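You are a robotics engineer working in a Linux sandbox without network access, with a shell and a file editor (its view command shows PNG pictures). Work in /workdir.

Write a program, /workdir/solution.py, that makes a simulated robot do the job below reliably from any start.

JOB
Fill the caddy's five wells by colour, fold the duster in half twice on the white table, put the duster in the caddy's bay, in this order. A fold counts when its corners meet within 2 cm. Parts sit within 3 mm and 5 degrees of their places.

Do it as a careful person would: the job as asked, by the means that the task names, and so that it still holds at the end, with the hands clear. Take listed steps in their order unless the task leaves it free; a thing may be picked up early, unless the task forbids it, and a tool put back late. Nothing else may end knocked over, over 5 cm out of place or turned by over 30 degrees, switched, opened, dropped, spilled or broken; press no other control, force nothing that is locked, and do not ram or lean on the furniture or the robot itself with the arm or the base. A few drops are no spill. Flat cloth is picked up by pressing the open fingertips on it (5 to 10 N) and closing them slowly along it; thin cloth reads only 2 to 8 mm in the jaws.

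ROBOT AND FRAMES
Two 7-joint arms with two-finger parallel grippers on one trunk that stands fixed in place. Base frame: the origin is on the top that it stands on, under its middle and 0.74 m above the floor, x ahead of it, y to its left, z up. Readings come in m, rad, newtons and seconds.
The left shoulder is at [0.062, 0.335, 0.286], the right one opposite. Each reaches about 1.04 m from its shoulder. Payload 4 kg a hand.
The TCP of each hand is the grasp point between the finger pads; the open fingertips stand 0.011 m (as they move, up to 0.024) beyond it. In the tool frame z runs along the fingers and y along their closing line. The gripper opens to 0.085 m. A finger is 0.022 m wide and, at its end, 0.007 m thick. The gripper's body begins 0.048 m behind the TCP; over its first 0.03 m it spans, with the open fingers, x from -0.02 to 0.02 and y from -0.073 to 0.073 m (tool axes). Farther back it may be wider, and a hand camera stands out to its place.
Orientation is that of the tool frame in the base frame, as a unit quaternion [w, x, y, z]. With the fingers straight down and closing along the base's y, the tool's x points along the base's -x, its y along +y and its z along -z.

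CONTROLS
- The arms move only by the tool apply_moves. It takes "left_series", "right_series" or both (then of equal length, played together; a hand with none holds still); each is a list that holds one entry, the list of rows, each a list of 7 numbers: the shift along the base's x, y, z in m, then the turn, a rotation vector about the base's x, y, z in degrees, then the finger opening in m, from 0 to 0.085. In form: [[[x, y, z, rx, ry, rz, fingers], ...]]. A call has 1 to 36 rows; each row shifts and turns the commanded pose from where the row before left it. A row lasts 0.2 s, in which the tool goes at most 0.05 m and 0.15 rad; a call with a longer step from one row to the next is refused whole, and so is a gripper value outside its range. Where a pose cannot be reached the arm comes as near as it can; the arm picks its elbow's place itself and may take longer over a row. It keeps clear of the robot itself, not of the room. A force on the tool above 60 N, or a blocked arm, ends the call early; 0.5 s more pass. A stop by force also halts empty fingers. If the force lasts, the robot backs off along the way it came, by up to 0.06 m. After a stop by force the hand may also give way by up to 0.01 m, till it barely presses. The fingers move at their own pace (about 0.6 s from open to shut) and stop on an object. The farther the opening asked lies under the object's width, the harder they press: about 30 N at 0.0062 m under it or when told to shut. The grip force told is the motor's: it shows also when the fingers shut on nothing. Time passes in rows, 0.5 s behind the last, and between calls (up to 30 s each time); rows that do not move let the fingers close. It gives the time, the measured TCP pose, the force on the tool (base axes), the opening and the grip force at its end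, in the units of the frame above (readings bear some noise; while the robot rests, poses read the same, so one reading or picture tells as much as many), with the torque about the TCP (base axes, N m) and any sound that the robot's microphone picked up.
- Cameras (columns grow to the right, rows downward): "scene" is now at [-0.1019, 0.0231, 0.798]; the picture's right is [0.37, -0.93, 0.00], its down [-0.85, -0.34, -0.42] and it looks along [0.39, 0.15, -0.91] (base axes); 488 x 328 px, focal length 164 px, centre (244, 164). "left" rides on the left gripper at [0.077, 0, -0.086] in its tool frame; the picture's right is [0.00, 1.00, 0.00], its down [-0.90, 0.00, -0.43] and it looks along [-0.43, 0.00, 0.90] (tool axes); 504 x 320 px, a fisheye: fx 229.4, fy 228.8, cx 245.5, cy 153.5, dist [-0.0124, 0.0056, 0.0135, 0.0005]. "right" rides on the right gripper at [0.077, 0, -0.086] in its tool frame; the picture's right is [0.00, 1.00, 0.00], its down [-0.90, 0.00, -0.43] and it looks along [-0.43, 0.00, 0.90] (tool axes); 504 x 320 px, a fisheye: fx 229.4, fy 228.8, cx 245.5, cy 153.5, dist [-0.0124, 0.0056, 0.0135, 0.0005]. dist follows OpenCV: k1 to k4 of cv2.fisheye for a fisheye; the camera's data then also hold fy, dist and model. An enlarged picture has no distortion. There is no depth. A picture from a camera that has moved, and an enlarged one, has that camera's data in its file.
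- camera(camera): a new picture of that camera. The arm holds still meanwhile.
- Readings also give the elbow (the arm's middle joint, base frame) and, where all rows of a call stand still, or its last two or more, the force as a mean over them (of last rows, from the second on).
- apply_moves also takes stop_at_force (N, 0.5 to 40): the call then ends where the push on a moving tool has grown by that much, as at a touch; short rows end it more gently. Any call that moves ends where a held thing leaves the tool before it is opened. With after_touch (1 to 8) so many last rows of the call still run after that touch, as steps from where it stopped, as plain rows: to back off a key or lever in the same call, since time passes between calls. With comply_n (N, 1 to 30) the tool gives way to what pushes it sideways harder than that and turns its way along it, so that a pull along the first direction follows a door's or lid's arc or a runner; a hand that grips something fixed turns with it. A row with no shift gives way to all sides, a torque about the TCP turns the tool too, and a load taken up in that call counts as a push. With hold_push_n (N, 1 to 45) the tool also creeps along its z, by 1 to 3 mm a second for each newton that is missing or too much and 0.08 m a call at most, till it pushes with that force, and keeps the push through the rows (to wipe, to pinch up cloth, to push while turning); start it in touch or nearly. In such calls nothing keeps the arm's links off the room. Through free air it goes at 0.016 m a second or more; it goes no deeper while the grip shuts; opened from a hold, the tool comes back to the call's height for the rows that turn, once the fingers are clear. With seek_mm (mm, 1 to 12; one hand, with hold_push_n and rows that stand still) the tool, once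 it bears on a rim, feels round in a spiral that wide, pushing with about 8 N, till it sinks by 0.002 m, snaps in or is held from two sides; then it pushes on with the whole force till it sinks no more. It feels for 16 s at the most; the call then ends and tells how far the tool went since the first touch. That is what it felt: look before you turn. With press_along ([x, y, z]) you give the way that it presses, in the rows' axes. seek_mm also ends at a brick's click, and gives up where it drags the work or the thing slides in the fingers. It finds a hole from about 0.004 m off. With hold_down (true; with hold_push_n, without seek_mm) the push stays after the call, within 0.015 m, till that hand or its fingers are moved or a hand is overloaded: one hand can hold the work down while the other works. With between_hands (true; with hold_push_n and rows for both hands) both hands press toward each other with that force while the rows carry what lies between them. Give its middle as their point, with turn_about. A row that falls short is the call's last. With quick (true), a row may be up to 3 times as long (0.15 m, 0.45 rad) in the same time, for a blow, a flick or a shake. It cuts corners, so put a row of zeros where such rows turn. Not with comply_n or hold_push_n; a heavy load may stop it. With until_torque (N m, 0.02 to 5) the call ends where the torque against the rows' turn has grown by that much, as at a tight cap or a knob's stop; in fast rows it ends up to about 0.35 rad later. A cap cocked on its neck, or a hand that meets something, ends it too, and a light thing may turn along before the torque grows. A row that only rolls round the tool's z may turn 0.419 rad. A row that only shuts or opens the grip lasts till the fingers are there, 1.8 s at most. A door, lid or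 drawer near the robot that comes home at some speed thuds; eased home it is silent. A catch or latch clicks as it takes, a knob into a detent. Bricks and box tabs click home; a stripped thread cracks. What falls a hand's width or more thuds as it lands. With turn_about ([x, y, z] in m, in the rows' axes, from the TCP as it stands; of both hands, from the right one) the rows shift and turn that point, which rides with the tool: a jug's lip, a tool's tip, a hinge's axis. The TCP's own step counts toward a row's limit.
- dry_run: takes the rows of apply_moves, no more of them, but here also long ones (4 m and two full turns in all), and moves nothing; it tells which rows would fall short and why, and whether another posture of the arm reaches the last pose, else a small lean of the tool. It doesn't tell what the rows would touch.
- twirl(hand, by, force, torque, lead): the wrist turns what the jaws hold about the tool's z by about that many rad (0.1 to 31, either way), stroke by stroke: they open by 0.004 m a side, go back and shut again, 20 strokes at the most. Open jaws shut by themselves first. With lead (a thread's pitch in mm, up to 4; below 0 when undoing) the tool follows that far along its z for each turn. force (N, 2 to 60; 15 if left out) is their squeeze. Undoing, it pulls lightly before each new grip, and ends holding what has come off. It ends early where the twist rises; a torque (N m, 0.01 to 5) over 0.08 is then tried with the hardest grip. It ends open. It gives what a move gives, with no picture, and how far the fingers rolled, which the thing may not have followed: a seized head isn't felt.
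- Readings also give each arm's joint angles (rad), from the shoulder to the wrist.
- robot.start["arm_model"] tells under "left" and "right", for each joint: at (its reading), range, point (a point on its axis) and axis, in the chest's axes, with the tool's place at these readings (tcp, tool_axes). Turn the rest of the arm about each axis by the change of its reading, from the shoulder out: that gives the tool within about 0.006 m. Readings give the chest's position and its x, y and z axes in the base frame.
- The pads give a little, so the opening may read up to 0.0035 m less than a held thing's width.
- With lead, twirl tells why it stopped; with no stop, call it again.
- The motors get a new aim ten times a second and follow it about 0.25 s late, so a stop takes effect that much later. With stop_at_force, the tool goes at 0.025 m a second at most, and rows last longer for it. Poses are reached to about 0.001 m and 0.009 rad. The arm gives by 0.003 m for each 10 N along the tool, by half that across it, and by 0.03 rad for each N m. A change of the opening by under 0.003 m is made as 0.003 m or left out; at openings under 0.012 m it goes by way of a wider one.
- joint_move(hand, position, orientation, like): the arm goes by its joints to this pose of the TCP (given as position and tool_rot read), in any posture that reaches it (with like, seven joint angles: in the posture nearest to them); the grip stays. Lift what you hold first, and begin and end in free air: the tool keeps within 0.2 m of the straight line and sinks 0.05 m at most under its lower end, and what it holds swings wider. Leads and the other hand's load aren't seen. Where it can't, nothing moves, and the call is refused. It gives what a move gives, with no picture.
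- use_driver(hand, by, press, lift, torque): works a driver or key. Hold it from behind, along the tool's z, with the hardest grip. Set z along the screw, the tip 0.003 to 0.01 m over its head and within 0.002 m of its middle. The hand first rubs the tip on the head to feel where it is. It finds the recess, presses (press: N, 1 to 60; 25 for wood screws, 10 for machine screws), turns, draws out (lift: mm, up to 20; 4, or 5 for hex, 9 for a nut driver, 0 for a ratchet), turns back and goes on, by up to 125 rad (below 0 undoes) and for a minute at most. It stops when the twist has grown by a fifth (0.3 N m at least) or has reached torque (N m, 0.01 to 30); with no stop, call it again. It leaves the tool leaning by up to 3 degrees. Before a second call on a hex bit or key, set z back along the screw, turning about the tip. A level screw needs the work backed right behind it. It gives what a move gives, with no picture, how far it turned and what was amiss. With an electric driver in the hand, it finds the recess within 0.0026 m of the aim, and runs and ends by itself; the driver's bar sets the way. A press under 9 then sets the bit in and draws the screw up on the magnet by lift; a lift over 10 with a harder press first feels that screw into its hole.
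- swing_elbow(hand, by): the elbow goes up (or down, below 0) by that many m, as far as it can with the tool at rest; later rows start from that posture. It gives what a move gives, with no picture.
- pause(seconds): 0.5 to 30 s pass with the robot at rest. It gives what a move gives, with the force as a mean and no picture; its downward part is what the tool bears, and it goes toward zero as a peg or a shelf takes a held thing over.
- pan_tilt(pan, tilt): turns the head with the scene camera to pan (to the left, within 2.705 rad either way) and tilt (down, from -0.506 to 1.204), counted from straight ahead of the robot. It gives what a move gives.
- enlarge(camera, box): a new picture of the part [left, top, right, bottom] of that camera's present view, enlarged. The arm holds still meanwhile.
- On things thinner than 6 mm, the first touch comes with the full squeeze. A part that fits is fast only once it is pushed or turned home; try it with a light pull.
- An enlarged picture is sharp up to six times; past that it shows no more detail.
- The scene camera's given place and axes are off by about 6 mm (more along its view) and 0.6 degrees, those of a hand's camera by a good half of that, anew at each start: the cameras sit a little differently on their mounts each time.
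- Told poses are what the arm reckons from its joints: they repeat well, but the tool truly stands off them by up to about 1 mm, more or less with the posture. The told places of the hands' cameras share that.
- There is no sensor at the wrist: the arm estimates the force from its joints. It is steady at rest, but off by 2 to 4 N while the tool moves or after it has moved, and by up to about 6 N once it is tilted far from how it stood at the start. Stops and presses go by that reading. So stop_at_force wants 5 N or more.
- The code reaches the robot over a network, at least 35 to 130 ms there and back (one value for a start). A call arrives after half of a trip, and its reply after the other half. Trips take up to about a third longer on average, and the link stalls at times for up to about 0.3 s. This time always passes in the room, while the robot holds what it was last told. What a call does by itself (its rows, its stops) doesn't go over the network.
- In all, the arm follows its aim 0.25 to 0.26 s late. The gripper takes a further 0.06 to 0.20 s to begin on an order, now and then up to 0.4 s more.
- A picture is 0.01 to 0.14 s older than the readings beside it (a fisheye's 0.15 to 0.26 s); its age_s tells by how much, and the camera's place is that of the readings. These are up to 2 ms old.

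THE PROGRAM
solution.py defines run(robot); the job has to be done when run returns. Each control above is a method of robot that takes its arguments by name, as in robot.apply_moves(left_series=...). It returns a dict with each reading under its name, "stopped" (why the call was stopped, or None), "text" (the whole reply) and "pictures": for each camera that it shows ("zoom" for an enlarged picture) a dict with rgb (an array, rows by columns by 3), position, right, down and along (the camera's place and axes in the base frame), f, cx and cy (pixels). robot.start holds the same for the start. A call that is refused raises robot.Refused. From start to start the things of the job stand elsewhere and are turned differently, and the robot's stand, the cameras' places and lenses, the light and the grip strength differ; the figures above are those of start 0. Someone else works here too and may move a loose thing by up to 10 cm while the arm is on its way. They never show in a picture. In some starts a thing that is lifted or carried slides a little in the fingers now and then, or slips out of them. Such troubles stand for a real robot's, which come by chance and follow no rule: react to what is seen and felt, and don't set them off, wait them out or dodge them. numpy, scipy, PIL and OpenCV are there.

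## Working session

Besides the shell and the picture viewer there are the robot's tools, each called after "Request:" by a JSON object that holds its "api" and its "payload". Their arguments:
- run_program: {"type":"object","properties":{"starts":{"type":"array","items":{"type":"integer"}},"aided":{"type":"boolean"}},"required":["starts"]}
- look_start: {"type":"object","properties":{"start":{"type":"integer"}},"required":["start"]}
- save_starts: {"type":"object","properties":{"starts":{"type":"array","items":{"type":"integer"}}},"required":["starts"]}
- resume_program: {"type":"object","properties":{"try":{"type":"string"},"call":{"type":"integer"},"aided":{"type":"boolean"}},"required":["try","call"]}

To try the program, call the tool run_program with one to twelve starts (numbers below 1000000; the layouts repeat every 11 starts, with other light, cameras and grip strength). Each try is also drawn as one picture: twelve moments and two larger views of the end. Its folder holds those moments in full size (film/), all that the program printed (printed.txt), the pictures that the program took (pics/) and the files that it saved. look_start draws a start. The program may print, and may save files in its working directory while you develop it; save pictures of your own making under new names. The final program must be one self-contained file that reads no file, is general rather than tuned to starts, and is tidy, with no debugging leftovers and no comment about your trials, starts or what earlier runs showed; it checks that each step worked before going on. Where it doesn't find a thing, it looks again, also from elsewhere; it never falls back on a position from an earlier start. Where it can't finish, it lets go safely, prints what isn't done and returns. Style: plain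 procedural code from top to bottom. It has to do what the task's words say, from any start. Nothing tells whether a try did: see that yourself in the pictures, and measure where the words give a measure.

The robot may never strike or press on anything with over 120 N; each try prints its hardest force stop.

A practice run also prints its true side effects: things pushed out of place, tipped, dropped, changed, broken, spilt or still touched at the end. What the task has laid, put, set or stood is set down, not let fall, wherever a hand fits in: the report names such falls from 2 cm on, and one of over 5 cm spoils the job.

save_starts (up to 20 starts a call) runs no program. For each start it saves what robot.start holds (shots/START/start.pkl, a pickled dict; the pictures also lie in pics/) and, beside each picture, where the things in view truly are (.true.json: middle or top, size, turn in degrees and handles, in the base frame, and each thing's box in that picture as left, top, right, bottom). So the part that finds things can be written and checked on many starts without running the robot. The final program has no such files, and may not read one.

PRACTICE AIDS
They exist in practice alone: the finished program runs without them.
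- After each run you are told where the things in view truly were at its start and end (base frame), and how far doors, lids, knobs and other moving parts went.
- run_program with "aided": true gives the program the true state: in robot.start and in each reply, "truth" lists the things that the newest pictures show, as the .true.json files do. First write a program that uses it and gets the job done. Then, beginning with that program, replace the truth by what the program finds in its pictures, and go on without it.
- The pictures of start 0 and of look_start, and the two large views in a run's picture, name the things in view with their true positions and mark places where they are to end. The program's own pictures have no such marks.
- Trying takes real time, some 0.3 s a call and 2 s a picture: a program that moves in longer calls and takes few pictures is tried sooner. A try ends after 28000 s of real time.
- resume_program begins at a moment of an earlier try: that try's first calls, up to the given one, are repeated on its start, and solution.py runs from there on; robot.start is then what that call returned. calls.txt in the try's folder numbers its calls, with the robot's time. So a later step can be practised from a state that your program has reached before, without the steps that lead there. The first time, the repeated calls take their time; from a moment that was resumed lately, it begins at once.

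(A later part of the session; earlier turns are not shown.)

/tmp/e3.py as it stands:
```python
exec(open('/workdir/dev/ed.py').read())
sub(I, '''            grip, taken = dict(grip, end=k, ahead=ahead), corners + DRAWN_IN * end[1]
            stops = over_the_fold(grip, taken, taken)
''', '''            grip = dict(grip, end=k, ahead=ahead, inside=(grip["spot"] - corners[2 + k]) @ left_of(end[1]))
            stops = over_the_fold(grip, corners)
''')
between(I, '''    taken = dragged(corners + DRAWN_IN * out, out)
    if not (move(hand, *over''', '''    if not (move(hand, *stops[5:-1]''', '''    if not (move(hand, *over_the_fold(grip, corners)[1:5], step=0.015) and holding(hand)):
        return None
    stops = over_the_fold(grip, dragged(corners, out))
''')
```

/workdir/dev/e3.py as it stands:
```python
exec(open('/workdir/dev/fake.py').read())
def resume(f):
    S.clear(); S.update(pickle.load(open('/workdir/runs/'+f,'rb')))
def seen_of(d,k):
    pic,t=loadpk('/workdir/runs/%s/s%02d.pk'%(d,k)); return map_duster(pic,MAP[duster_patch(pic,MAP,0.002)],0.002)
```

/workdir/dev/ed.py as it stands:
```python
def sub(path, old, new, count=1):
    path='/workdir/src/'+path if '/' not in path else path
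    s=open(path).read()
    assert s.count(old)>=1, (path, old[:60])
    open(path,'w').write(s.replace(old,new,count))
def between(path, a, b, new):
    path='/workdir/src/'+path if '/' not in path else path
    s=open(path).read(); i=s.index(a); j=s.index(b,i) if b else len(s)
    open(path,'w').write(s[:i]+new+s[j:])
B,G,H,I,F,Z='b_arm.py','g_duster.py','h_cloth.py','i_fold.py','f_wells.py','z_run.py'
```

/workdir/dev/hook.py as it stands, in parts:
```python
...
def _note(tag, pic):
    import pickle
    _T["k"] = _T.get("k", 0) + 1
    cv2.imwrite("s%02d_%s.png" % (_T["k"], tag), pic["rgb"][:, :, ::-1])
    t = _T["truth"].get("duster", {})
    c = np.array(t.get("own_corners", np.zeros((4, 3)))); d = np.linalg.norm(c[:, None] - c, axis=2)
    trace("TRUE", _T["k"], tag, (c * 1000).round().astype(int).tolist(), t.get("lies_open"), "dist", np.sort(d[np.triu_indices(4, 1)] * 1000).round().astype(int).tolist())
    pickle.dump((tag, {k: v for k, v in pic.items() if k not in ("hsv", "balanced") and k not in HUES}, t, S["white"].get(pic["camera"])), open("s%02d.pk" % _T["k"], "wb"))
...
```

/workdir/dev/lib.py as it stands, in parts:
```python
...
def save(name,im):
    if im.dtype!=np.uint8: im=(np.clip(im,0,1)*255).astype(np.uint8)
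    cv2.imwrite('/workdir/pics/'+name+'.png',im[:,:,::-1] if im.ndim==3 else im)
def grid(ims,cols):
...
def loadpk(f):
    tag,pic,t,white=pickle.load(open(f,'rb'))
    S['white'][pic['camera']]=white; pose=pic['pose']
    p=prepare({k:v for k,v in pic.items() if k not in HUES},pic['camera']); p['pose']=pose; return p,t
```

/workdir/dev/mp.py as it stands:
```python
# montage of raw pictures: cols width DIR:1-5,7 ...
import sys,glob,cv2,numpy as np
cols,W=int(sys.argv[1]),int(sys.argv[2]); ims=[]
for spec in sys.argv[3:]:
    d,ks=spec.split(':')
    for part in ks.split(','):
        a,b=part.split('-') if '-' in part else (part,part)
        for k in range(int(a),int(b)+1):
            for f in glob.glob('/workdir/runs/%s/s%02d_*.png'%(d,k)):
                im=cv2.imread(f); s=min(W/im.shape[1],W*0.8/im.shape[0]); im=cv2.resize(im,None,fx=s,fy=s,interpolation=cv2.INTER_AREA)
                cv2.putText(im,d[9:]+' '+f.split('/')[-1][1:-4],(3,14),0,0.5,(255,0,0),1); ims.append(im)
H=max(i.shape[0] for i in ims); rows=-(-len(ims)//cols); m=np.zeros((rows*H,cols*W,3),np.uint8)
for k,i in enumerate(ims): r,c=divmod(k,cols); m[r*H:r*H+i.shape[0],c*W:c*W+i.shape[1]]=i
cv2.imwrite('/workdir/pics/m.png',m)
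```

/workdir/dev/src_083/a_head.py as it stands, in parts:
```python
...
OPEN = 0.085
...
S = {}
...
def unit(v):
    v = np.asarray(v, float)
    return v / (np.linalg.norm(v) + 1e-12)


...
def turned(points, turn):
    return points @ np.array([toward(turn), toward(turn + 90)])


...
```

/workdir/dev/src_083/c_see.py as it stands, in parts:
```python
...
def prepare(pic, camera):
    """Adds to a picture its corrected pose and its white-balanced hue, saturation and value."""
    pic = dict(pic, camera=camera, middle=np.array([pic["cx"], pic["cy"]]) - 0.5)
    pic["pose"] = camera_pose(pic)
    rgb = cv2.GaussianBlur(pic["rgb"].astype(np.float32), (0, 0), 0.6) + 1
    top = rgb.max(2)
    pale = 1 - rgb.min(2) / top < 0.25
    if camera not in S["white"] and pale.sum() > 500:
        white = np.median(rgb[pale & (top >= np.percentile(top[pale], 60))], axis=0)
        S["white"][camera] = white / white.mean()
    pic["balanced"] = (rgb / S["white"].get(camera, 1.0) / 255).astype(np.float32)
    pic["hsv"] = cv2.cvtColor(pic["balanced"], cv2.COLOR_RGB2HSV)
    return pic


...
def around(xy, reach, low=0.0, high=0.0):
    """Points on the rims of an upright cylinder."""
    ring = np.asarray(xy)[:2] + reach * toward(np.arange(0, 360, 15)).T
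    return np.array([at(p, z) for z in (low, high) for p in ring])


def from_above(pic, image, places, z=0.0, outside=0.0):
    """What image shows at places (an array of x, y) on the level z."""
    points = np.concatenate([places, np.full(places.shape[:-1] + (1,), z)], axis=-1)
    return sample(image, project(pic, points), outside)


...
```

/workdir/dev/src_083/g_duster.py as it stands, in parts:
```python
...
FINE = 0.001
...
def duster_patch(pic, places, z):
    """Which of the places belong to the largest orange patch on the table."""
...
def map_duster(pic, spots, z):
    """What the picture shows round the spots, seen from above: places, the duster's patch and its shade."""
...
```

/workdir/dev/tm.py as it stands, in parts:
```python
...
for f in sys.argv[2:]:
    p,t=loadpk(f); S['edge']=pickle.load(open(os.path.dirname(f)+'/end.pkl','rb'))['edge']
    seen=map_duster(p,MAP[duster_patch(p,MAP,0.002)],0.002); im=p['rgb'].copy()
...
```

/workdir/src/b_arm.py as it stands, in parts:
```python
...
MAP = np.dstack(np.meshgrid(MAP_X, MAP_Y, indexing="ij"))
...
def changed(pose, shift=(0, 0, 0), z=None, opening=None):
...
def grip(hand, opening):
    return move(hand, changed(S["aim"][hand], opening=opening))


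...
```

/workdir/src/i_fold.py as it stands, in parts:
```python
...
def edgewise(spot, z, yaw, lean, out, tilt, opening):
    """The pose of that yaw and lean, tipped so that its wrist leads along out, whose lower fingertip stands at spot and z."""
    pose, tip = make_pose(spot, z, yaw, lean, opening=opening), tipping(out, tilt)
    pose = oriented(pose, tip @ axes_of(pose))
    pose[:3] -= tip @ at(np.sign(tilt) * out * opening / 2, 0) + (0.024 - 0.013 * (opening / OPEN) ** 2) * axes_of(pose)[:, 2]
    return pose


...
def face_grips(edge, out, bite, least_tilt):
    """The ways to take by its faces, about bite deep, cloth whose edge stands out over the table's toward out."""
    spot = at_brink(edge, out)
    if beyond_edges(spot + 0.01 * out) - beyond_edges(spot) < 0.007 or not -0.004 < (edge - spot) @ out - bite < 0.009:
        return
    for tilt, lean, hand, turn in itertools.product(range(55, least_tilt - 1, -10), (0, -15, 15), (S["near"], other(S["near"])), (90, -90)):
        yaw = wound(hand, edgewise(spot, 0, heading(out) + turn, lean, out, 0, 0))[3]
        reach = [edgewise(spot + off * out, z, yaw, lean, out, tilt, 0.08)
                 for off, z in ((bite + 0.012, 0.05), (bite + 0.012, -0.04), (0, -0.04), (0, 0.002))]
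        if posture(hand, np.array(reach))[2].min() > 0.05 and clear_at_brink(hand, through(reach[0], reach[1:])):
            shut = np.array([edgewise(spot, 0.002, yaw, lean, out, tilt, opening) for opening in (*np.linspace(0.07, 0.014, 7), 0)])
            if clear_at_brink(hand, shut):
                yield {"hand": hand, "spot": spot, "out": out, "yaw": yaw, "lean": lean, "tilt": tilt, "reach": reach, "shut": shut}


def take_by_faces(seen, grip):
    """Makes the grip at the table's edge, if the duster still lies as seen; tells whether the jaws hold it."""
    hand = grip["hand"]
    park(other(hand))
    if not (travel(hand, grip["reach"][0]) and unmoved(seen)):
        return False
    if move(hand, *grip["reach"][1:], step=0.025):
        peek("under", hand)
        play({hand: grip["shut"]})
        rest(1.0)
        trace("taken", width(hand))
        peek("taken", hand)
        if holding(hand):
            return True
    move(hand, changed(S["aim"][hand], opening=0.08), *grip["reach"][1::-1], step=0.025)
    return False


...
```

View /workdir/pics/m.png

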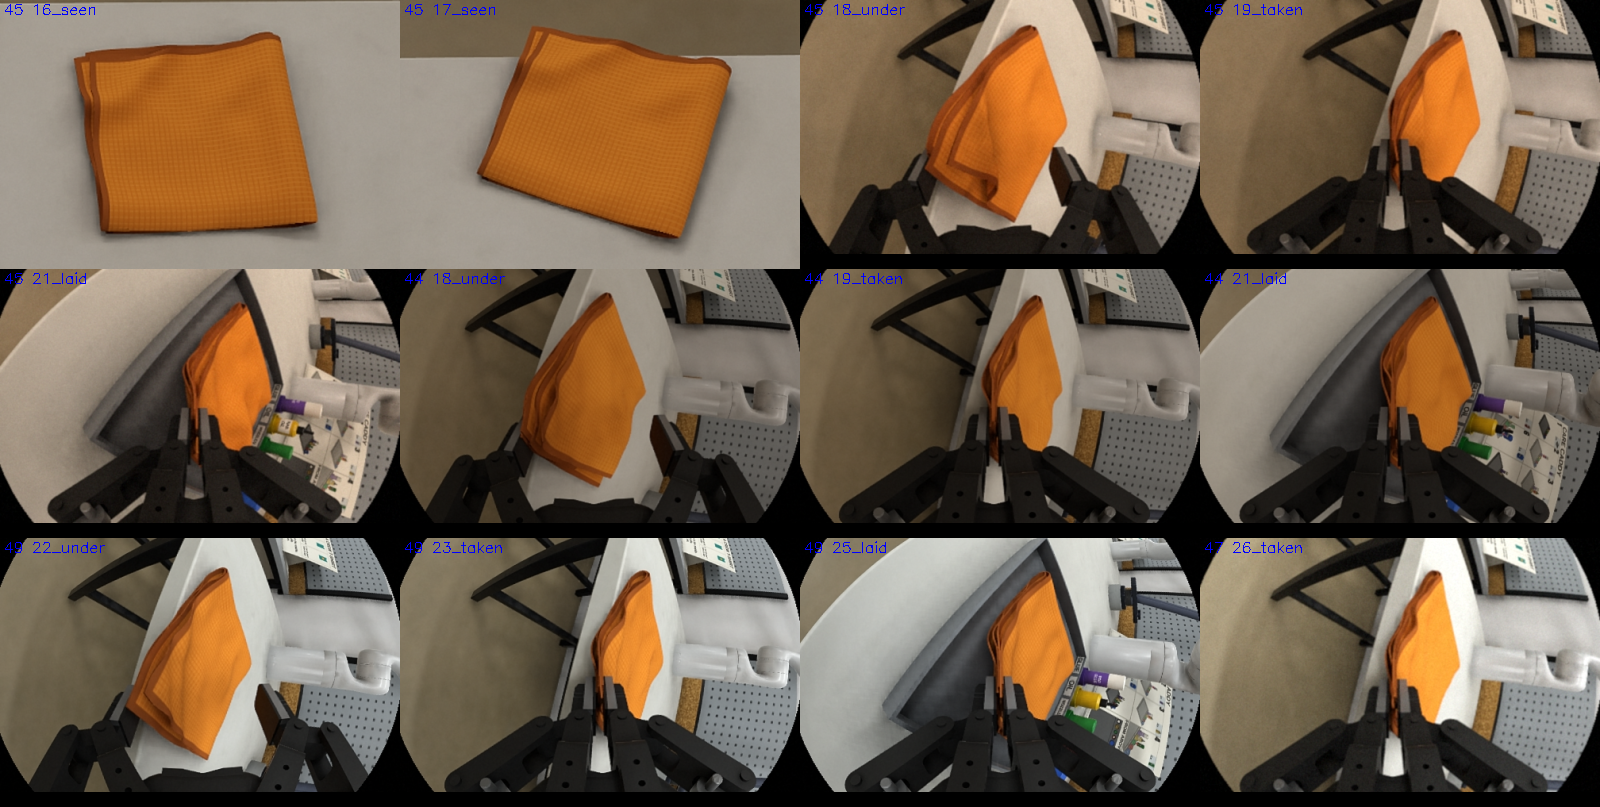

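```bash
cd /workdir && cat > /tmp/e4.py <<'EOF'
exec(open('/workdir/dev/ed.py').read())
sub(I, '''        reach = [edgewise(spot + off * out, z, yaw, lean, out, tilt, 0.08)
                 for off, z in ((bite + 0.012, 0.05), (bite + 0.012, -0.04), (0, -0.04), (0, 0.002))]
''', '''        dip = min(0.036 - OPEN * np.sin(np.radians(tilt)), -0.022)
        reach = [edgewise(spot + off * out, z, yaw, lean, out, tilt, OPEN)
                 for off, z in ((bite + 0.012, 0.05), (bite + 0.012, dip), (0.014, dip), (0, dip + 0.008), (0, 0.002))]
''')
sub(I, 'changed(S["aim"][hand], opening=0.08), *grip["reach"][1::-1]', 'changed(S["aim"][hand], opening=OPEN), *grip["reach"][1::-1]')
EOF
python3 /tmp/e4.py
cat > dev/v1.py <<'EOF'
exec(open('/workdir/dev/e3.py').read())
def layer_gap(seen, tip, out, show=None):
    rgb = from_above_rgb = [from_above(seen["pic"], seen["pic"]["balanced"][..., k], seen["places"], seen["z"]) for k in (0, 1)]
    tint = ndimage.gaussian_filter(rgb[1] / (rgb[0] + 1e-3), 0.6)
    steep = ndimage.gaussian_gradient_magnitude(np.log(rgb[0] + 0.02), 1.2)
    body = ndimage.binary_opening(seen["patch"] & (tint > np.median(tint[seen["patch"]]) - 0.04) & (steep < ST), iterations=1)
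    labels, count = ndimage.label(body)
    inner = labels[body & (np.linalg.norm(seen["places"] - tip + 0.075 * out, axis=2) < 0.02)]
    top = seen["places"][labels == np.argmax(np.bincount(inner))]
    def farthest(points, way): return points[np.argsort(points @ way)[-3:]].mean(0)
    T = farthest(top, out) + 0.006 * out
    E = [farthest(seen["places"][seen["patch"]], turned(out, turn)) for turn in (-25, 25)]
    im = np.dstack([from_above(seen["pic"], seen["pic"]["balanced"][..., k], seen["places"], seen["z"]) for k in range(3)])
    im2 = im.copy(); im2[labels == np.argmax(np.bincount(inner))] *= [0.5, 1, 3]
    im = np.vstack([im, im2]) if 0 else im * 0.5 + im2 * 0.5
    im = cv2.resize((np.clip(im / im.max(), 0, 1) * 255).astype(np.uint8), None, fx=3, fy=3, interpolation=cv2.INTER_CUBIC)
    def mark(p, c):
        i, j = ((p - seen["places"][0, 0]) / FINE + 0.5) * 3; cv2.circle(im, (int(j), int(i)), 3, c, -1)
    mark(T, (0, 0, 255)); [mark(e, (0, 255, 0)) for e in E]
    for c in show: 
        place = seen["pic"]["pose"][0]; mark((place + (c - place) * (seen["z"] - place[2]) / (c[2] - place[2]))[:2], (255, 0, 0))
    return max(np.linalg.norm(a - b) for a, b in itertools.combinations([T] + E, 2)), im
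ST=float(sys.argv[1]); ims=[]
for spec in sys.argv[2:]:
    d,ks=spec.split(':'); resume(d+'/end.pkl')
    for k in ks.split(','):
        pic,t=loadpk('/workdir/runs/%s/s%02d.pk'%(d,int(k))); c=np.array(t['own_corners'])
        cloth=MAP[duster_patch(pic,MAP,0.005)]; tip=c[:,:2].mean(0); out=unit(tip-cloth.mean(0)); z=c[:,2].min()
        seen=map_duster(pic,around(tip-0.025*out,0.02)[:,:2],z); seen['z']=z
        g,im=layer_gap(seen,tip,out,c)
        cv2.putText(im,'%s m%.0f t%.0f h%.0f'%(d[9:]+'/'+k,g*1000,cdist(c,c).max()*1000,cdist(c[:,:2],c[:,:2]).max()*1000),(3,14),0,0.55,(0,0,255),2); ims.append(im)
save('m',grid(ims,4))
EOF
python3 dev/v1.py 0.05 083_start40:30,24 083_start44:22,16 083_start45:22,16 083_start47:29,23 083_start49:26,20 083_start52:36,26 083_start48:13 083_start50:24
```

```text
(no output)
```

View /workdir/pics/m.png

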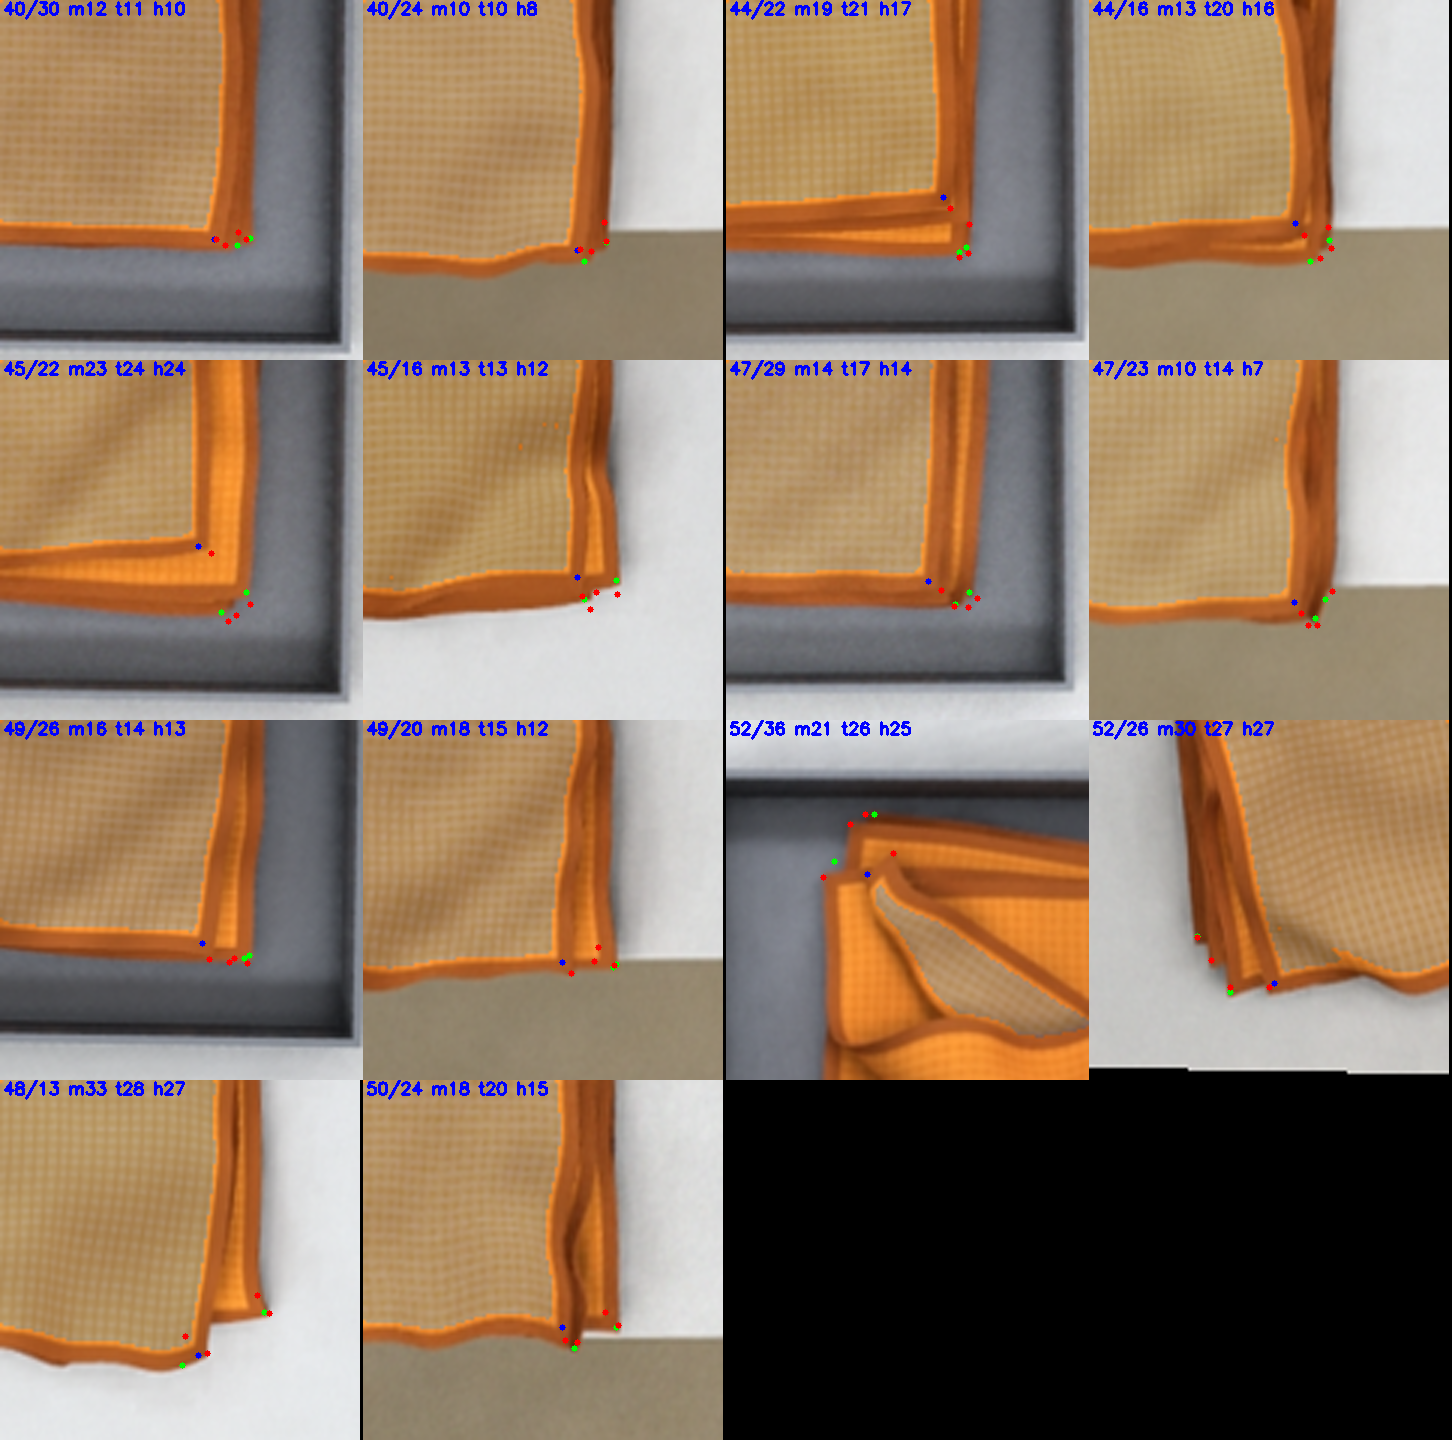

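```bash
cd /workdir && python3 dev/mp.py 4 400 083_start52:20-23,26-28,30-35
```

```text
(no output)
```

View /workdir/pics/m.png

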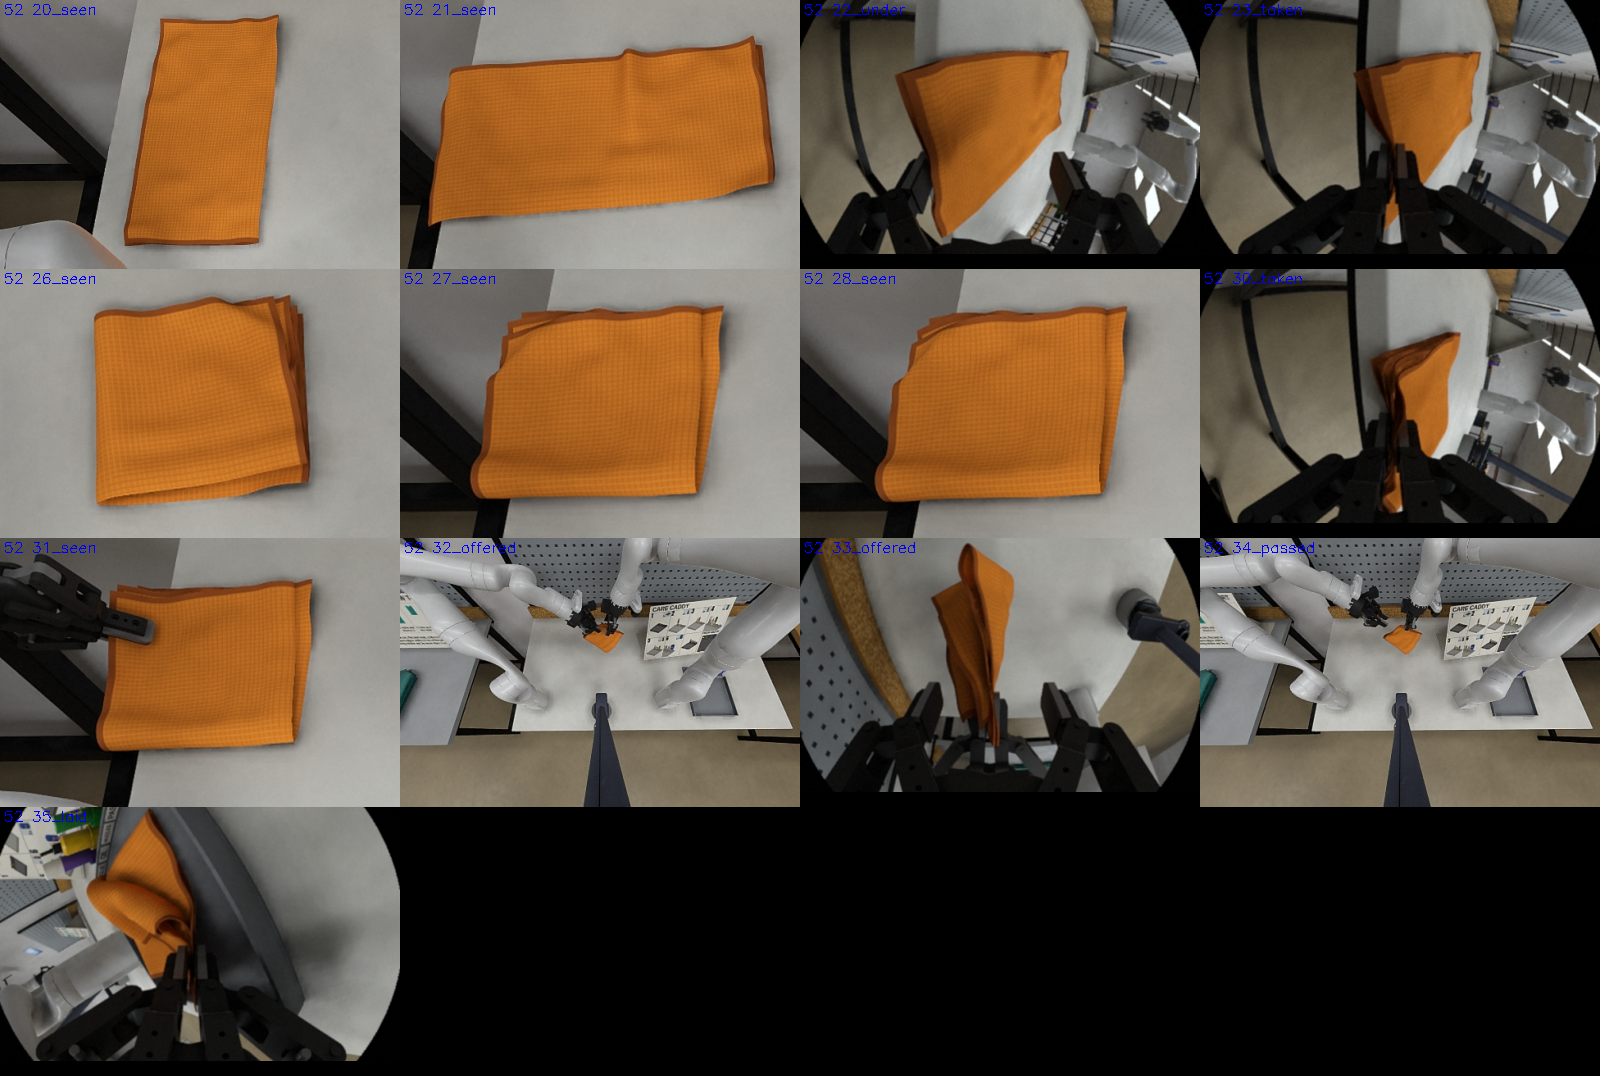

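```bash
cd /workdir && for b in 06 070 071 072 073 074 075 076 077 078 079 08; do python3 dev/seq.py $b 2>/dev/null | grep -o "^0[0-9_a-z]*\|FOLD1[^|]*| [0-9]*:[0-9.]* [^|]*" | grep -B1 FOLD1 | grep -v "^--" | cut -c1-110; done | paste -sd' ' | sed 's/ 0\([0-9][0-9]_\)/\n0\1/g' | cut -c1-330; grep -l STRIP_OVER dev/src_*/h_cloth.py; ls -d dev/src_*
```

```text
072_start12 FOLD1 P29,29 UW | 8:0.51 N1RF z5.1.2.4 d10,22 P32 
072_start17 FOLD1 P29,25 | 9:0.49 N1FF z1.1.3.11 d13,15 FOLD2 P29,61 
072_start20 FOLD1 P24,27 | 11:0.51 N1FH z1.1.3.1 d7,8 FOLD2 P33,84  FOLD1 P24,24 | 26:0.5 1515s] wall 2839 cpu 42
074_start25 FOLD1 P45,45 | 16:0.5 N1 z1.1.4.8 d8,14 FOLD2 P39,64 
074_start26 FOLD1 P24,24 | 13:0.51 N1 z1.1.1.1 d6,8 FOLD2 P37,75 
074_start33 FOLD1 P24,56 | 15:0.5 N1 z2.8.6.1 d8,14 FOLD2 P32,44 
074_start37 FOLD1 P48,33 | 7:0.5 N1 z1.4.1.1 d8,17 FOLD2 P41,52 
074_start39 FOLD1 P24,63 | 9:0.51 N1 z5.1.1.12 d13,26 FOLD2 P60,99 P87 
077_start26 FOLD1 P24,41 | 2:0.5 N1 z2.1.3.3 d4,14 FOLD2 STOP(drop) P37,65 
078_start26 FOLD1 P24,51 | 2:0.51 N1 z2.1.3.3 d3,22 FOLD2 P71,85 
079_start26 FOLD1 P44,24 | 2:0.51 N1 z2.1.1.1 d5,6 SLIDE 
080_start26 FOLD1 P44,24 | 2:0.52 N1 z2.1.1.2 d5,6 SLIDE 
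081_start26 FOLD1 P44,24 | 2:0.53 N1 z2.1.1.1 d6,7 SLIDE 
082_start26 FOLD1 P48,24 | 2:0.53 N1 z2.1.1.1 d2,7 SLIDE 
083_start40 FOLD1 P24,69 | 17:0.5 N1 z2.1.6.6 d7,9 SLIDE 
083_start43 FOLD1 P26,23 | 29:0.51 1157s] wall 1375 cpu 78
083_start44 FOLD1 P24,24 | 10:0.53 N1 z9.3.1.1 d4,10 SLIDE 
083_start45 FOLD1 P23,23 | 10:0.51 N1 z1.1.3.1 d6,7 SLIDE 
083_start47 FOLD1 P56,23 | 17:0.52 N1 z1.1.2.13 d5,12 SLIDE 
083_start48 FOLD1 P53,59 | 7:0.53 N1 z1.2.2.1 d7,9 SLIDE 
083_start49 FOLD1 P25,25 | 14:0.51 N1 z7.6.1.1 d9,9 SLIDE 
083_start50 FOLD1 P32,28 | 18:0.52 N1 z1.5.6.3 d5,5 SLIDE 
083_start52 FOLD1 P25,29 | 20:0.49 N1 z1.14.3.1 d2,15 SLIDE 
dev/src_078/h_cloth.py
dev/src_081/h_cloth.py
dev/src_083/h_cloth.py
dev/src_065
dev/src_067
dev/src_072
dev/src_074
dev/src_078
dev/src_081
dev/src_083
```

```bash
cd /workdir && python3 dev/seq.py 083 | cut -c1-1000
```

```text
083_start40 STOP(drop) STOP(drop) STOP(drop) STOP(drop) UW STOP(drop) STOP(drop) 651s] V00 | 1:0.21 ce P32 | 2:0.35 h0+h0/190^ P43,41 | 3:0.46 hr+cr/120^ P41,36 | 4:0.31 c P24 | 5:0.54 cC+cC/228^ P28,28 | 6:0.98 RFFH z1.1.2.3 cC+cC/228 P20,36 UW | 7:0.94 HFFF z1.1.1.12 cC+cC/228^ P24,32 | 8:0.97 RFFF z1.1.4.1 iron iron | 9:0.97 RFFF z1.1.4.1 iron STOP(drop) iron STOP(drop) | 10:0.99 RFFF z1.1.5.2 unc1 P15 PARK | 11:0.99 FFFF z1.1.4.1 L6 str9 UW | 12:0.99 FFFF z1.1.4.1 L6 cC+cC/228^ P32,24 UW | 13:0.98 FFFF z1.1.5.1 L16 str19 | 14:0.99 FFFF z1.1.5.1 L11 str14 | 15:0.98 FFFF z1.1.5.1 L18 str21 | 16:0.99 FFFF z1.1.5.1 L5 FOLD1 P24,69 | 17:0.5 N1 z2.1.6.6 d7,9 SLIDE | 18:0.5 N1 z-5.1.6.2 d6,9 SLIDE | 19:0.5 N1 z-7.1.6.1 d6,10 FOLD2 | 22:0.51 | 23:0.28 | 24:0.25 N2 z8.1.6.6 d10 SLIDE | 25:0.26 N2 z5.-6.2.3 d12 FOLD3 | 28:0.27 | 30:0.27 INBAY d11 UW 1562s] wall 1947 cpu 82

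083_start41 PARK 262s] V10 | 1:0.21 ce P32 | 2:0.4 ce P36 | 3:0.47 hr+cr/150^ P32,44 | 4:0.49 c P21 | 5:0.36 hr+cr/120 | 6:0.36 cr+hr/120 P21,67 UW | 7:0.74 c45+h0/120 P23,27 | 8:0.76 cC+cC/228 P21,23 PARK | 9:0.98 FFFR z2.1.1.10 iron iron | 10:0.98 FFFR z2.1.1.10 iron iron | 11:0.98 FFFR z2.1.1.10 unc1 P23 | 12:0.98 FFFR z2.1.1.10 cC+cC/228^ P23,23 PARK | 13:0.96 FFFF z2.1.1.10 L17 str20 | 14:0.96 FFFF z2.1.1.10 L17 str20 | 15:0.96 FFFF z2.1.1.10 L17 str20 | 16:0.96 FFFF z2.1.1.10 L17 str20 | 17:0.96 FFFF z2.1.1.10 L17 str20 | 18:0.96 FFFF z2.1.1.10 L17 str20 | 19:0.96 FFFF z2.1.1.10 L17 str20 | 20:0.96 FFFF z2.1.1.10 L17 str20 | 21:0.96 FFFF z2.1.1.10 L17 cC+cC/228 P44,27 PARK | 22:0.97 FFFF z5.1.4.9 L12 str15 | 23:0.97 FFFF z5.1.5.9 L11 str14 | 24:0.97 FFFF z6.1.5.9 L9 str12 | 25:0.98 FFFF z6.1.4.9 L8 str11 | 26:0.98 FFFF z6.1.4.9 L8 str11 | 27:0.98 FFFF z6.1.4.9 L7 str10 | 28:0.98 1188s] wall 1530 cpu 93

083_start42 233s] V01 | 1:0.22 ce P44 | 2:0.35 ce P65 | 3:0.38 h0+h0/166^ P44,41 | 4:0.47 cC+cC/228 P32,48 LAIDX LAIDX LAIDX LAIDX | 5:0.38 cC+cC/228 P12,24 P0 P12 | 6:0.39 hr+cr/150^ P36,32 UW | 7:0.47 c P20 STOP(drop) LAIDX UW | 8:0.38 ce P20 | 9:0.44 hr+cr/150 P32,20 | 10:0.73 cr+hr/150 P24,27 UW | 11:0.77 c45+h0/152^ P15,27 | 12:0.33 ce P32 | 13:0.45 cr+hr/150^ P41,44 | 14:0.43 cr+hr/120^ P68,36 | 15:0.39 c P12 P15 STOP(drop) LAIDX | 16:0.26 ce P36 | 17:0.27 1135s] wall 1954 cpu 125

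083_start43 240s] V11 | 1:0.21 c P59 | 2:0.36 c P26 | 3:0.68 c45+h45/118 P26,20 | 4:0.56 h0+c45/188^ P23,26 UW | 5:0.93 FFR cC+cC/228 P23,23 PARK | 6:0.99 FRFR z2.1.1.22 iron iron | 7:0.98 FFFF z1.1.1.15 L11 str14 | 8:0.98 FFFF z1.2.1.15 L9 str12 | 9:0.98 FFFF z1.2.1.15 L9 str12 | 10:0.98 FFFF z1.2.1.15 L9 str12 | 11:0.98 FFFF z1.2.1.15 L9 str12 | 12:0.98 FFFF z1.2.1.15 L9 str12 | 13:0.98 FFFF z1.2.1.15 L9 str12 | 14:0.98 FFFF z1.2.1.15 L9 cC+cC/228^ | 15:0.98 FFFF z1.2.1.15 L8 str11 | 16:0.98 FFFF z1.2.1.15 L9 str12 | 17:0.98 FFFF z1.2.1.15 L9 str12 | 18:0.98 FFFF z1.2.1.15 L9 str12 | 19:0.98 FFFF z1.2.1.15 L9 str12 | 20:0.98 FFFF z1.2.1.15 L9 str12 | 21:0.98 FFFF z1.2.1.15 L9 str12 | 22:0.98 FFFF z1.2.1.15 L9 str12 | 23:0.98 FFFF z1.2.1.15 L9 cC+cC/228^ P23,23 UW | 24:0.94 RHFF z1.2.12.1 c45+c20/218 P23,26 LAIDX PARK | 25:0.98 RFFF z2.3.1.3 iron iron UW | 26:0.98 FRFF z2.3.1.3 iron iron | 27:0.98 FFFF z2.2.1.3 L9 str12 | 28:0.99 FFFF z1.2.1.5 L3 FOLD1 P26,23 | 29:0.51 1157s] wall 137

083_start44 233s] V00 | 1:0.18 ce P24 | 2:0.41 hr+cr/120 P79,44 UW | 3:0.46 cr+hr/150^ P24,73 | 4:0.59 cC+cC/228^ P53,40 UW | 5:0.96 RFFH z5.2.1.10 cC+cC/228^ P24,33 UW | 6:0.94 RFFR z4.1.1.5 iron iron | 7:1.0 FFFF z4.1.1.5 L6 str9 | 8:0.96 RFFF z4.1.1.5 unc1 P24 | 9:0.99 FFFF z4.1.1.7 L2 FOLD1 P24,24 | 10:0.53 N1 z9.3.1.1 d4,10 SLIDE | 11:0.49 N1 z1.3.1.-12 d4,16 FOLD2 | 14:0.5 | 15:0.28 | 16:0.26 N2 z4.3.1.15 d20 SLIDE | 17:0.26 N2 z-2.-10.-11.11 d24 FOLD3 | 20:0.26 | 22:0.27 INBAY d21 UW 811s] wall 1166 cpu 37

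083_start45 STOP(drop) 299s] V10 | 1:0.2 ce P23 | 2:0.46 c45+h0/126^ P11,23 P19 LAIDX | 3:0.6 c45+h0/174^ P27,57 | 4:0.94 FFF cC+cC/228^ P0,19 P19 LAIDX UW | 5:0.98 RFFF z6.1.1.1 iron iron | 6:0.97 FFFF z6.1.1.1 L20 str23 | 7:0.99 FFFF z6.4.1.1 L10 str13 | 8:1.0 FFFF z7.5.1.1 L8 str11 | 9:1.0 FFFF z4.5.1.1 L4 FOLD1 P23,23 | 10:0.51 N1 z1.1.3.1 d6,7 SLIDE | 11:0.51 N1 z1.-4.-1.1 d7,7 FOLD2 | 14:0.5 | 15:0.29 | 16:0.26 N2 z1.7.5.2 d13 SLIDE | 17:0.27 N2 z-11.4.0.-10 d16 FOLD3 | 20:0.26 | 22:0.26 INBAY d24 839s] wall 1097 cpu 32

083_start46 273s] V01 | 1:0.21 c P88 | 2:0.33 c P32 | 3:0.49 hr+cr/150^ P56,96 | 4:0.5 hr+cr/150 | 5:0.5 hr+cr/120 | 6:0.5 cr+hr/150 P20,84 UW | 7:0.41 c45+h0/192 P24,32 PARK PARK STOP(force) STOP(?) UW | 8:0.89 FF cC+cC/228^ STOP(?) PARK STOP(?) STOP(?) UW | 9:0.89 FF c20+c45/208^ STOP(force) PARK STOP(?) STOP(?) UW | 10:0.89 FF c45+c20/208^ PARK | 11:0.89 FF c45+h0/194 | 12:0.89 FF c20+h0/176 P20,28 | 13:0.92 FFF cC+cC/228^ P8,24 P24 PARK | 14:0.97 FFFF z10.6.3.4 L14 str17 | 15:0.98 FFFF z10.7.3.3 L14 str17 | 16:0.98 FFFF z10.7.3.3 L14 str17 | 17:0.98 FFFF z10.7.3.3 L14 str17 | 18:0.98 FFFF z10.7.3.3 L14 str17 | 19:0.98 FFFF z10.7.3.3 L14 str17 | 20:0.98 FFFF z10.7.3.3 L14 str17 | 21:0.98 FFFF z10.7.3.3 L14 str17 | 22:0.98 FFFF z10.7.3.3 L14 cC+cC/228^ P64,24 | 23:0.96 HFFF z9.6.1.3 cC+cC/228 | 24:0.96 HFFF z9.6.1.3 c45+c20/212 P24,24 PARK | 25:0.92 FFFR z6.2.1.3 iron iron | 26:0.97 FFFF z6.3.1.3 L10 str13 | 27:0.98 1180s] wall 1496 cpu 103

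083_start47 246s] V11 | 1:0.2 ce P75 | 2:0.47 ce P23 | 3:0.51 ce P40 | 4:0.51 ce P23 | 5:0.61 cC+cC/228^ P29,8 P29 | 6:0.97 FFFF z7.4.1.31 L23 str26 | 7:1.0 FFFF z7.3.1.31 L9 str12 | 8:0.99 FRFF z7.1.1.12 unc1 P20 | 9:0.98 FHFF z7.1.1.15 cC+cC/228^ P0,29 P20 | 10:0.96 RFRF z10.1.1.14 iron iron | 11:0.86 FFRF z9.1.1.14 iron iron | 12:0.93 FFRF z9.1.1.19 unc1 P23 | 13:0.94 FFFF z9.1.1.11 L32 str35 | 14:0.97 FFFF z8.1.1.11 L12 str15 | 15:0.98 FFFF z8.1.1.11 L10 str13 | 16:0.98 FFFF z8.1.1.11 L4 FOLD1 P56,23 | 17:0.52 N1 z1.1.2.13 d5,12 SLIDE | 18:0.49 N1 z1.-6.-4.13 d6,12 FOLD2 | 21:0.5 | 22:0.3 | 23:0.26 N2 z1.13.13.13 d14 SLIDE | 24:0.27 N2 z-15.7.6.3 d23 FOLD3 | 27:0.26 | 29:0.26 INBAY d17 UW 1048s] wall 1371 cpu 38

083_start48 STOP(drop) 253s] V00 | 1:0.24 c P39 LAIDX | 2:0.48 cC+cC/228^ P36,39 | 3:0.51 c45+h0/174 P25,31 | 4:0.82 HF c45+h0/186^ P31,59 UW | 5:0.98 FFFF z1.1.4.1 L11 str14 | 6:1.0 FFFF z1.1.3.1 L3 FOLD1 P53,59 | 7:0.53 N1 z1.2.2.1 d7,9 SLIDE | 8:0.51 N1 z1.0.-1.1 d7,8 FOLD2 | 11:0.52 | 12:0.3 | 13:0.27 c P39 LAIDX | 14:0.41 hr+cr/150 P76,28 UW | 15:0.52 h45+c45/124 P39,28 UW | 16:0.61 cC+cC/228 P31,28 | 17:0.97 FHFF z1.1.1.3 cC+cC/228^ P28,31 UW | 18:0.91 FRF c45+h0/204 P28,28 UW | 19:0.89 FHFF z1.1.1.1 c45+c45/226^ P8,31 P28 UW | 20:0.92 FFF cC+cC/228^ P36,17 STOP(drop) LAIDX | 21:0.47 c P31 | 22:0.42 1185s] wall 1661 cpu 108

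083_start49 STOP(?) 240s] V10 | 1:0.22 ce P28 | 2:0.42 ce P36 | 3:0.44 h20+c0/116 P20,39 | 4:0.45 hr+cr/150^ P36,28 | 5:0.4 h0+c20/140 P25,28 UW | 6:0.75 h0+c45/184^ P31,25 | 7:0.79 cC+cC/228^ P25,31 UW | 8:0.92 FFFF z6.1.1.1 L23 str26 UW | 9:0.95 FFFF z6.2.1.1 L22 str25 | 10:0.98 FFFF z6.2.2.2 L14 str17 | 11:0.99 FFFF z6.2.2.2 L13 str16 | 12:1.0 FFFF z6.2.2.2 L6 str9 | 13:1.0 FFFF z6.2.3.2 L5 FOLD1 P25,25 | 14:0.51 N1 z7.6.1.1 d9,9 SLIDE | 15:0.5 N1 z1.6.1.-9 d9,14 FOLD2 | 18:0.51 | 19:0.3 | 20:0.26 N2 z4.2.1.12 d15 SLIDE | 21:0.27 N2 z-2.-4.-6.8 d16 FOLD3 | 24:0.26 | 26:0.26 INBAY d14 UW 977s] wall 1399 cpu 47

083_start50 242s] V01 | 1:0.21 ce P28 | 2:0.32 ce P71 | 3:0.37 c P32 | 4:0.59 c45+h0/176 P20,24 | 5:0.75 cr+hr/150^ P80,76 | 6:0.88 RFR h0+c45/196 P48,24 UW | 7:0.75 cr+hr/150 P69,28 | 8:0.85 RFR c45+h0/124 P24,28 | 9:0.74 ce P20 | 10:0.41 cr+hr/150 P36,60 | 11:0.66 c45+c20/220^ P32,56 UW | 12:0.95 FFRF z3.1.10.1 iron iron | 13:0.93 FFFF z2.1.5.1 L28 str31 | 14:0.97 FFFF z3.1.5.1 L18 str21 | 15:0.98 FFFF z8.1.6.1 L10 str13 | 16:0.99 FFFF z9.1.5.1 L6 str9 | 17:0.99 FFFF z9.1.5.1 L5 FOLD1 P32,28 | 18:0.52 N1 z1.5.6.3 d5,5 SLIDE | 19:0.5 N1 z-15.4.6.-9 d6,6 FOLD2 | 22:0.51 | 23:0.3 | 24:0.26 1162s] wall 1665 cpu 99

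083_start52 275s] V00 | 1:0.21 ce P29 | 2:0.48 hr+cr/150^ | 3:0.48 cr+hr/150^ | 4:0.48 hr+cr/120^ P50,25 UW | 5:0.67 h0+c45/120 P25,14 LAIDX PARK | 6:0.72 cC+cC/228 | 7:0.72 c20+c45/224 P25,25 PARK PARK | 8:0.86 RR cC+cC/228^ P36,29 LAIDX | 9:0.98 FFFF z11.8.1.1 L10 str13 | 10:0.98 FFFF z11.8.1.1 L10 str13 | 11:0.98 FFFF z11.8.1.1 L11 str14 | 12:0.98 FFFF z11.8.1.1 L10 str13 | 13:0.98 FFFF z11.8.1.1 L10 str13 | 14:0.98 FFFF z11.8.1.1 L10 str13 | 15:0.98 FFFF z11.8.1.1 L10 str13 | 16:0.98 FFFF z11.8.1.1 L10 str13 | 17:0.98 FFFF z11.8.1.1 L10 cC+cC/228^ P25,25 PARK | 18:0.98 FFFF z11.8.1.1 L7 str10 | 19:0.99 FFFF z11.8.2.1 L3 FOLD1 P25,29 | 20:0.49 N1 z1.14.3.1 d2,15 SLIDE | 21:0.5 N1 z1.15.-8.-16 d8,15 FOLD2 | 24:0.5 | 25:0.31 | 26:0.27 N2 z1.8.5.5 d27 SLIDE | 27:0.27 N2 z-1.5.0.0 d28 SLIDE | 28:0.26 N2 z-8.-1.-8.-7 d29 FOLD3 | 31:0.26 | 36:0.23 INBAY d26 1133s] wall 1413 cpu 75
```

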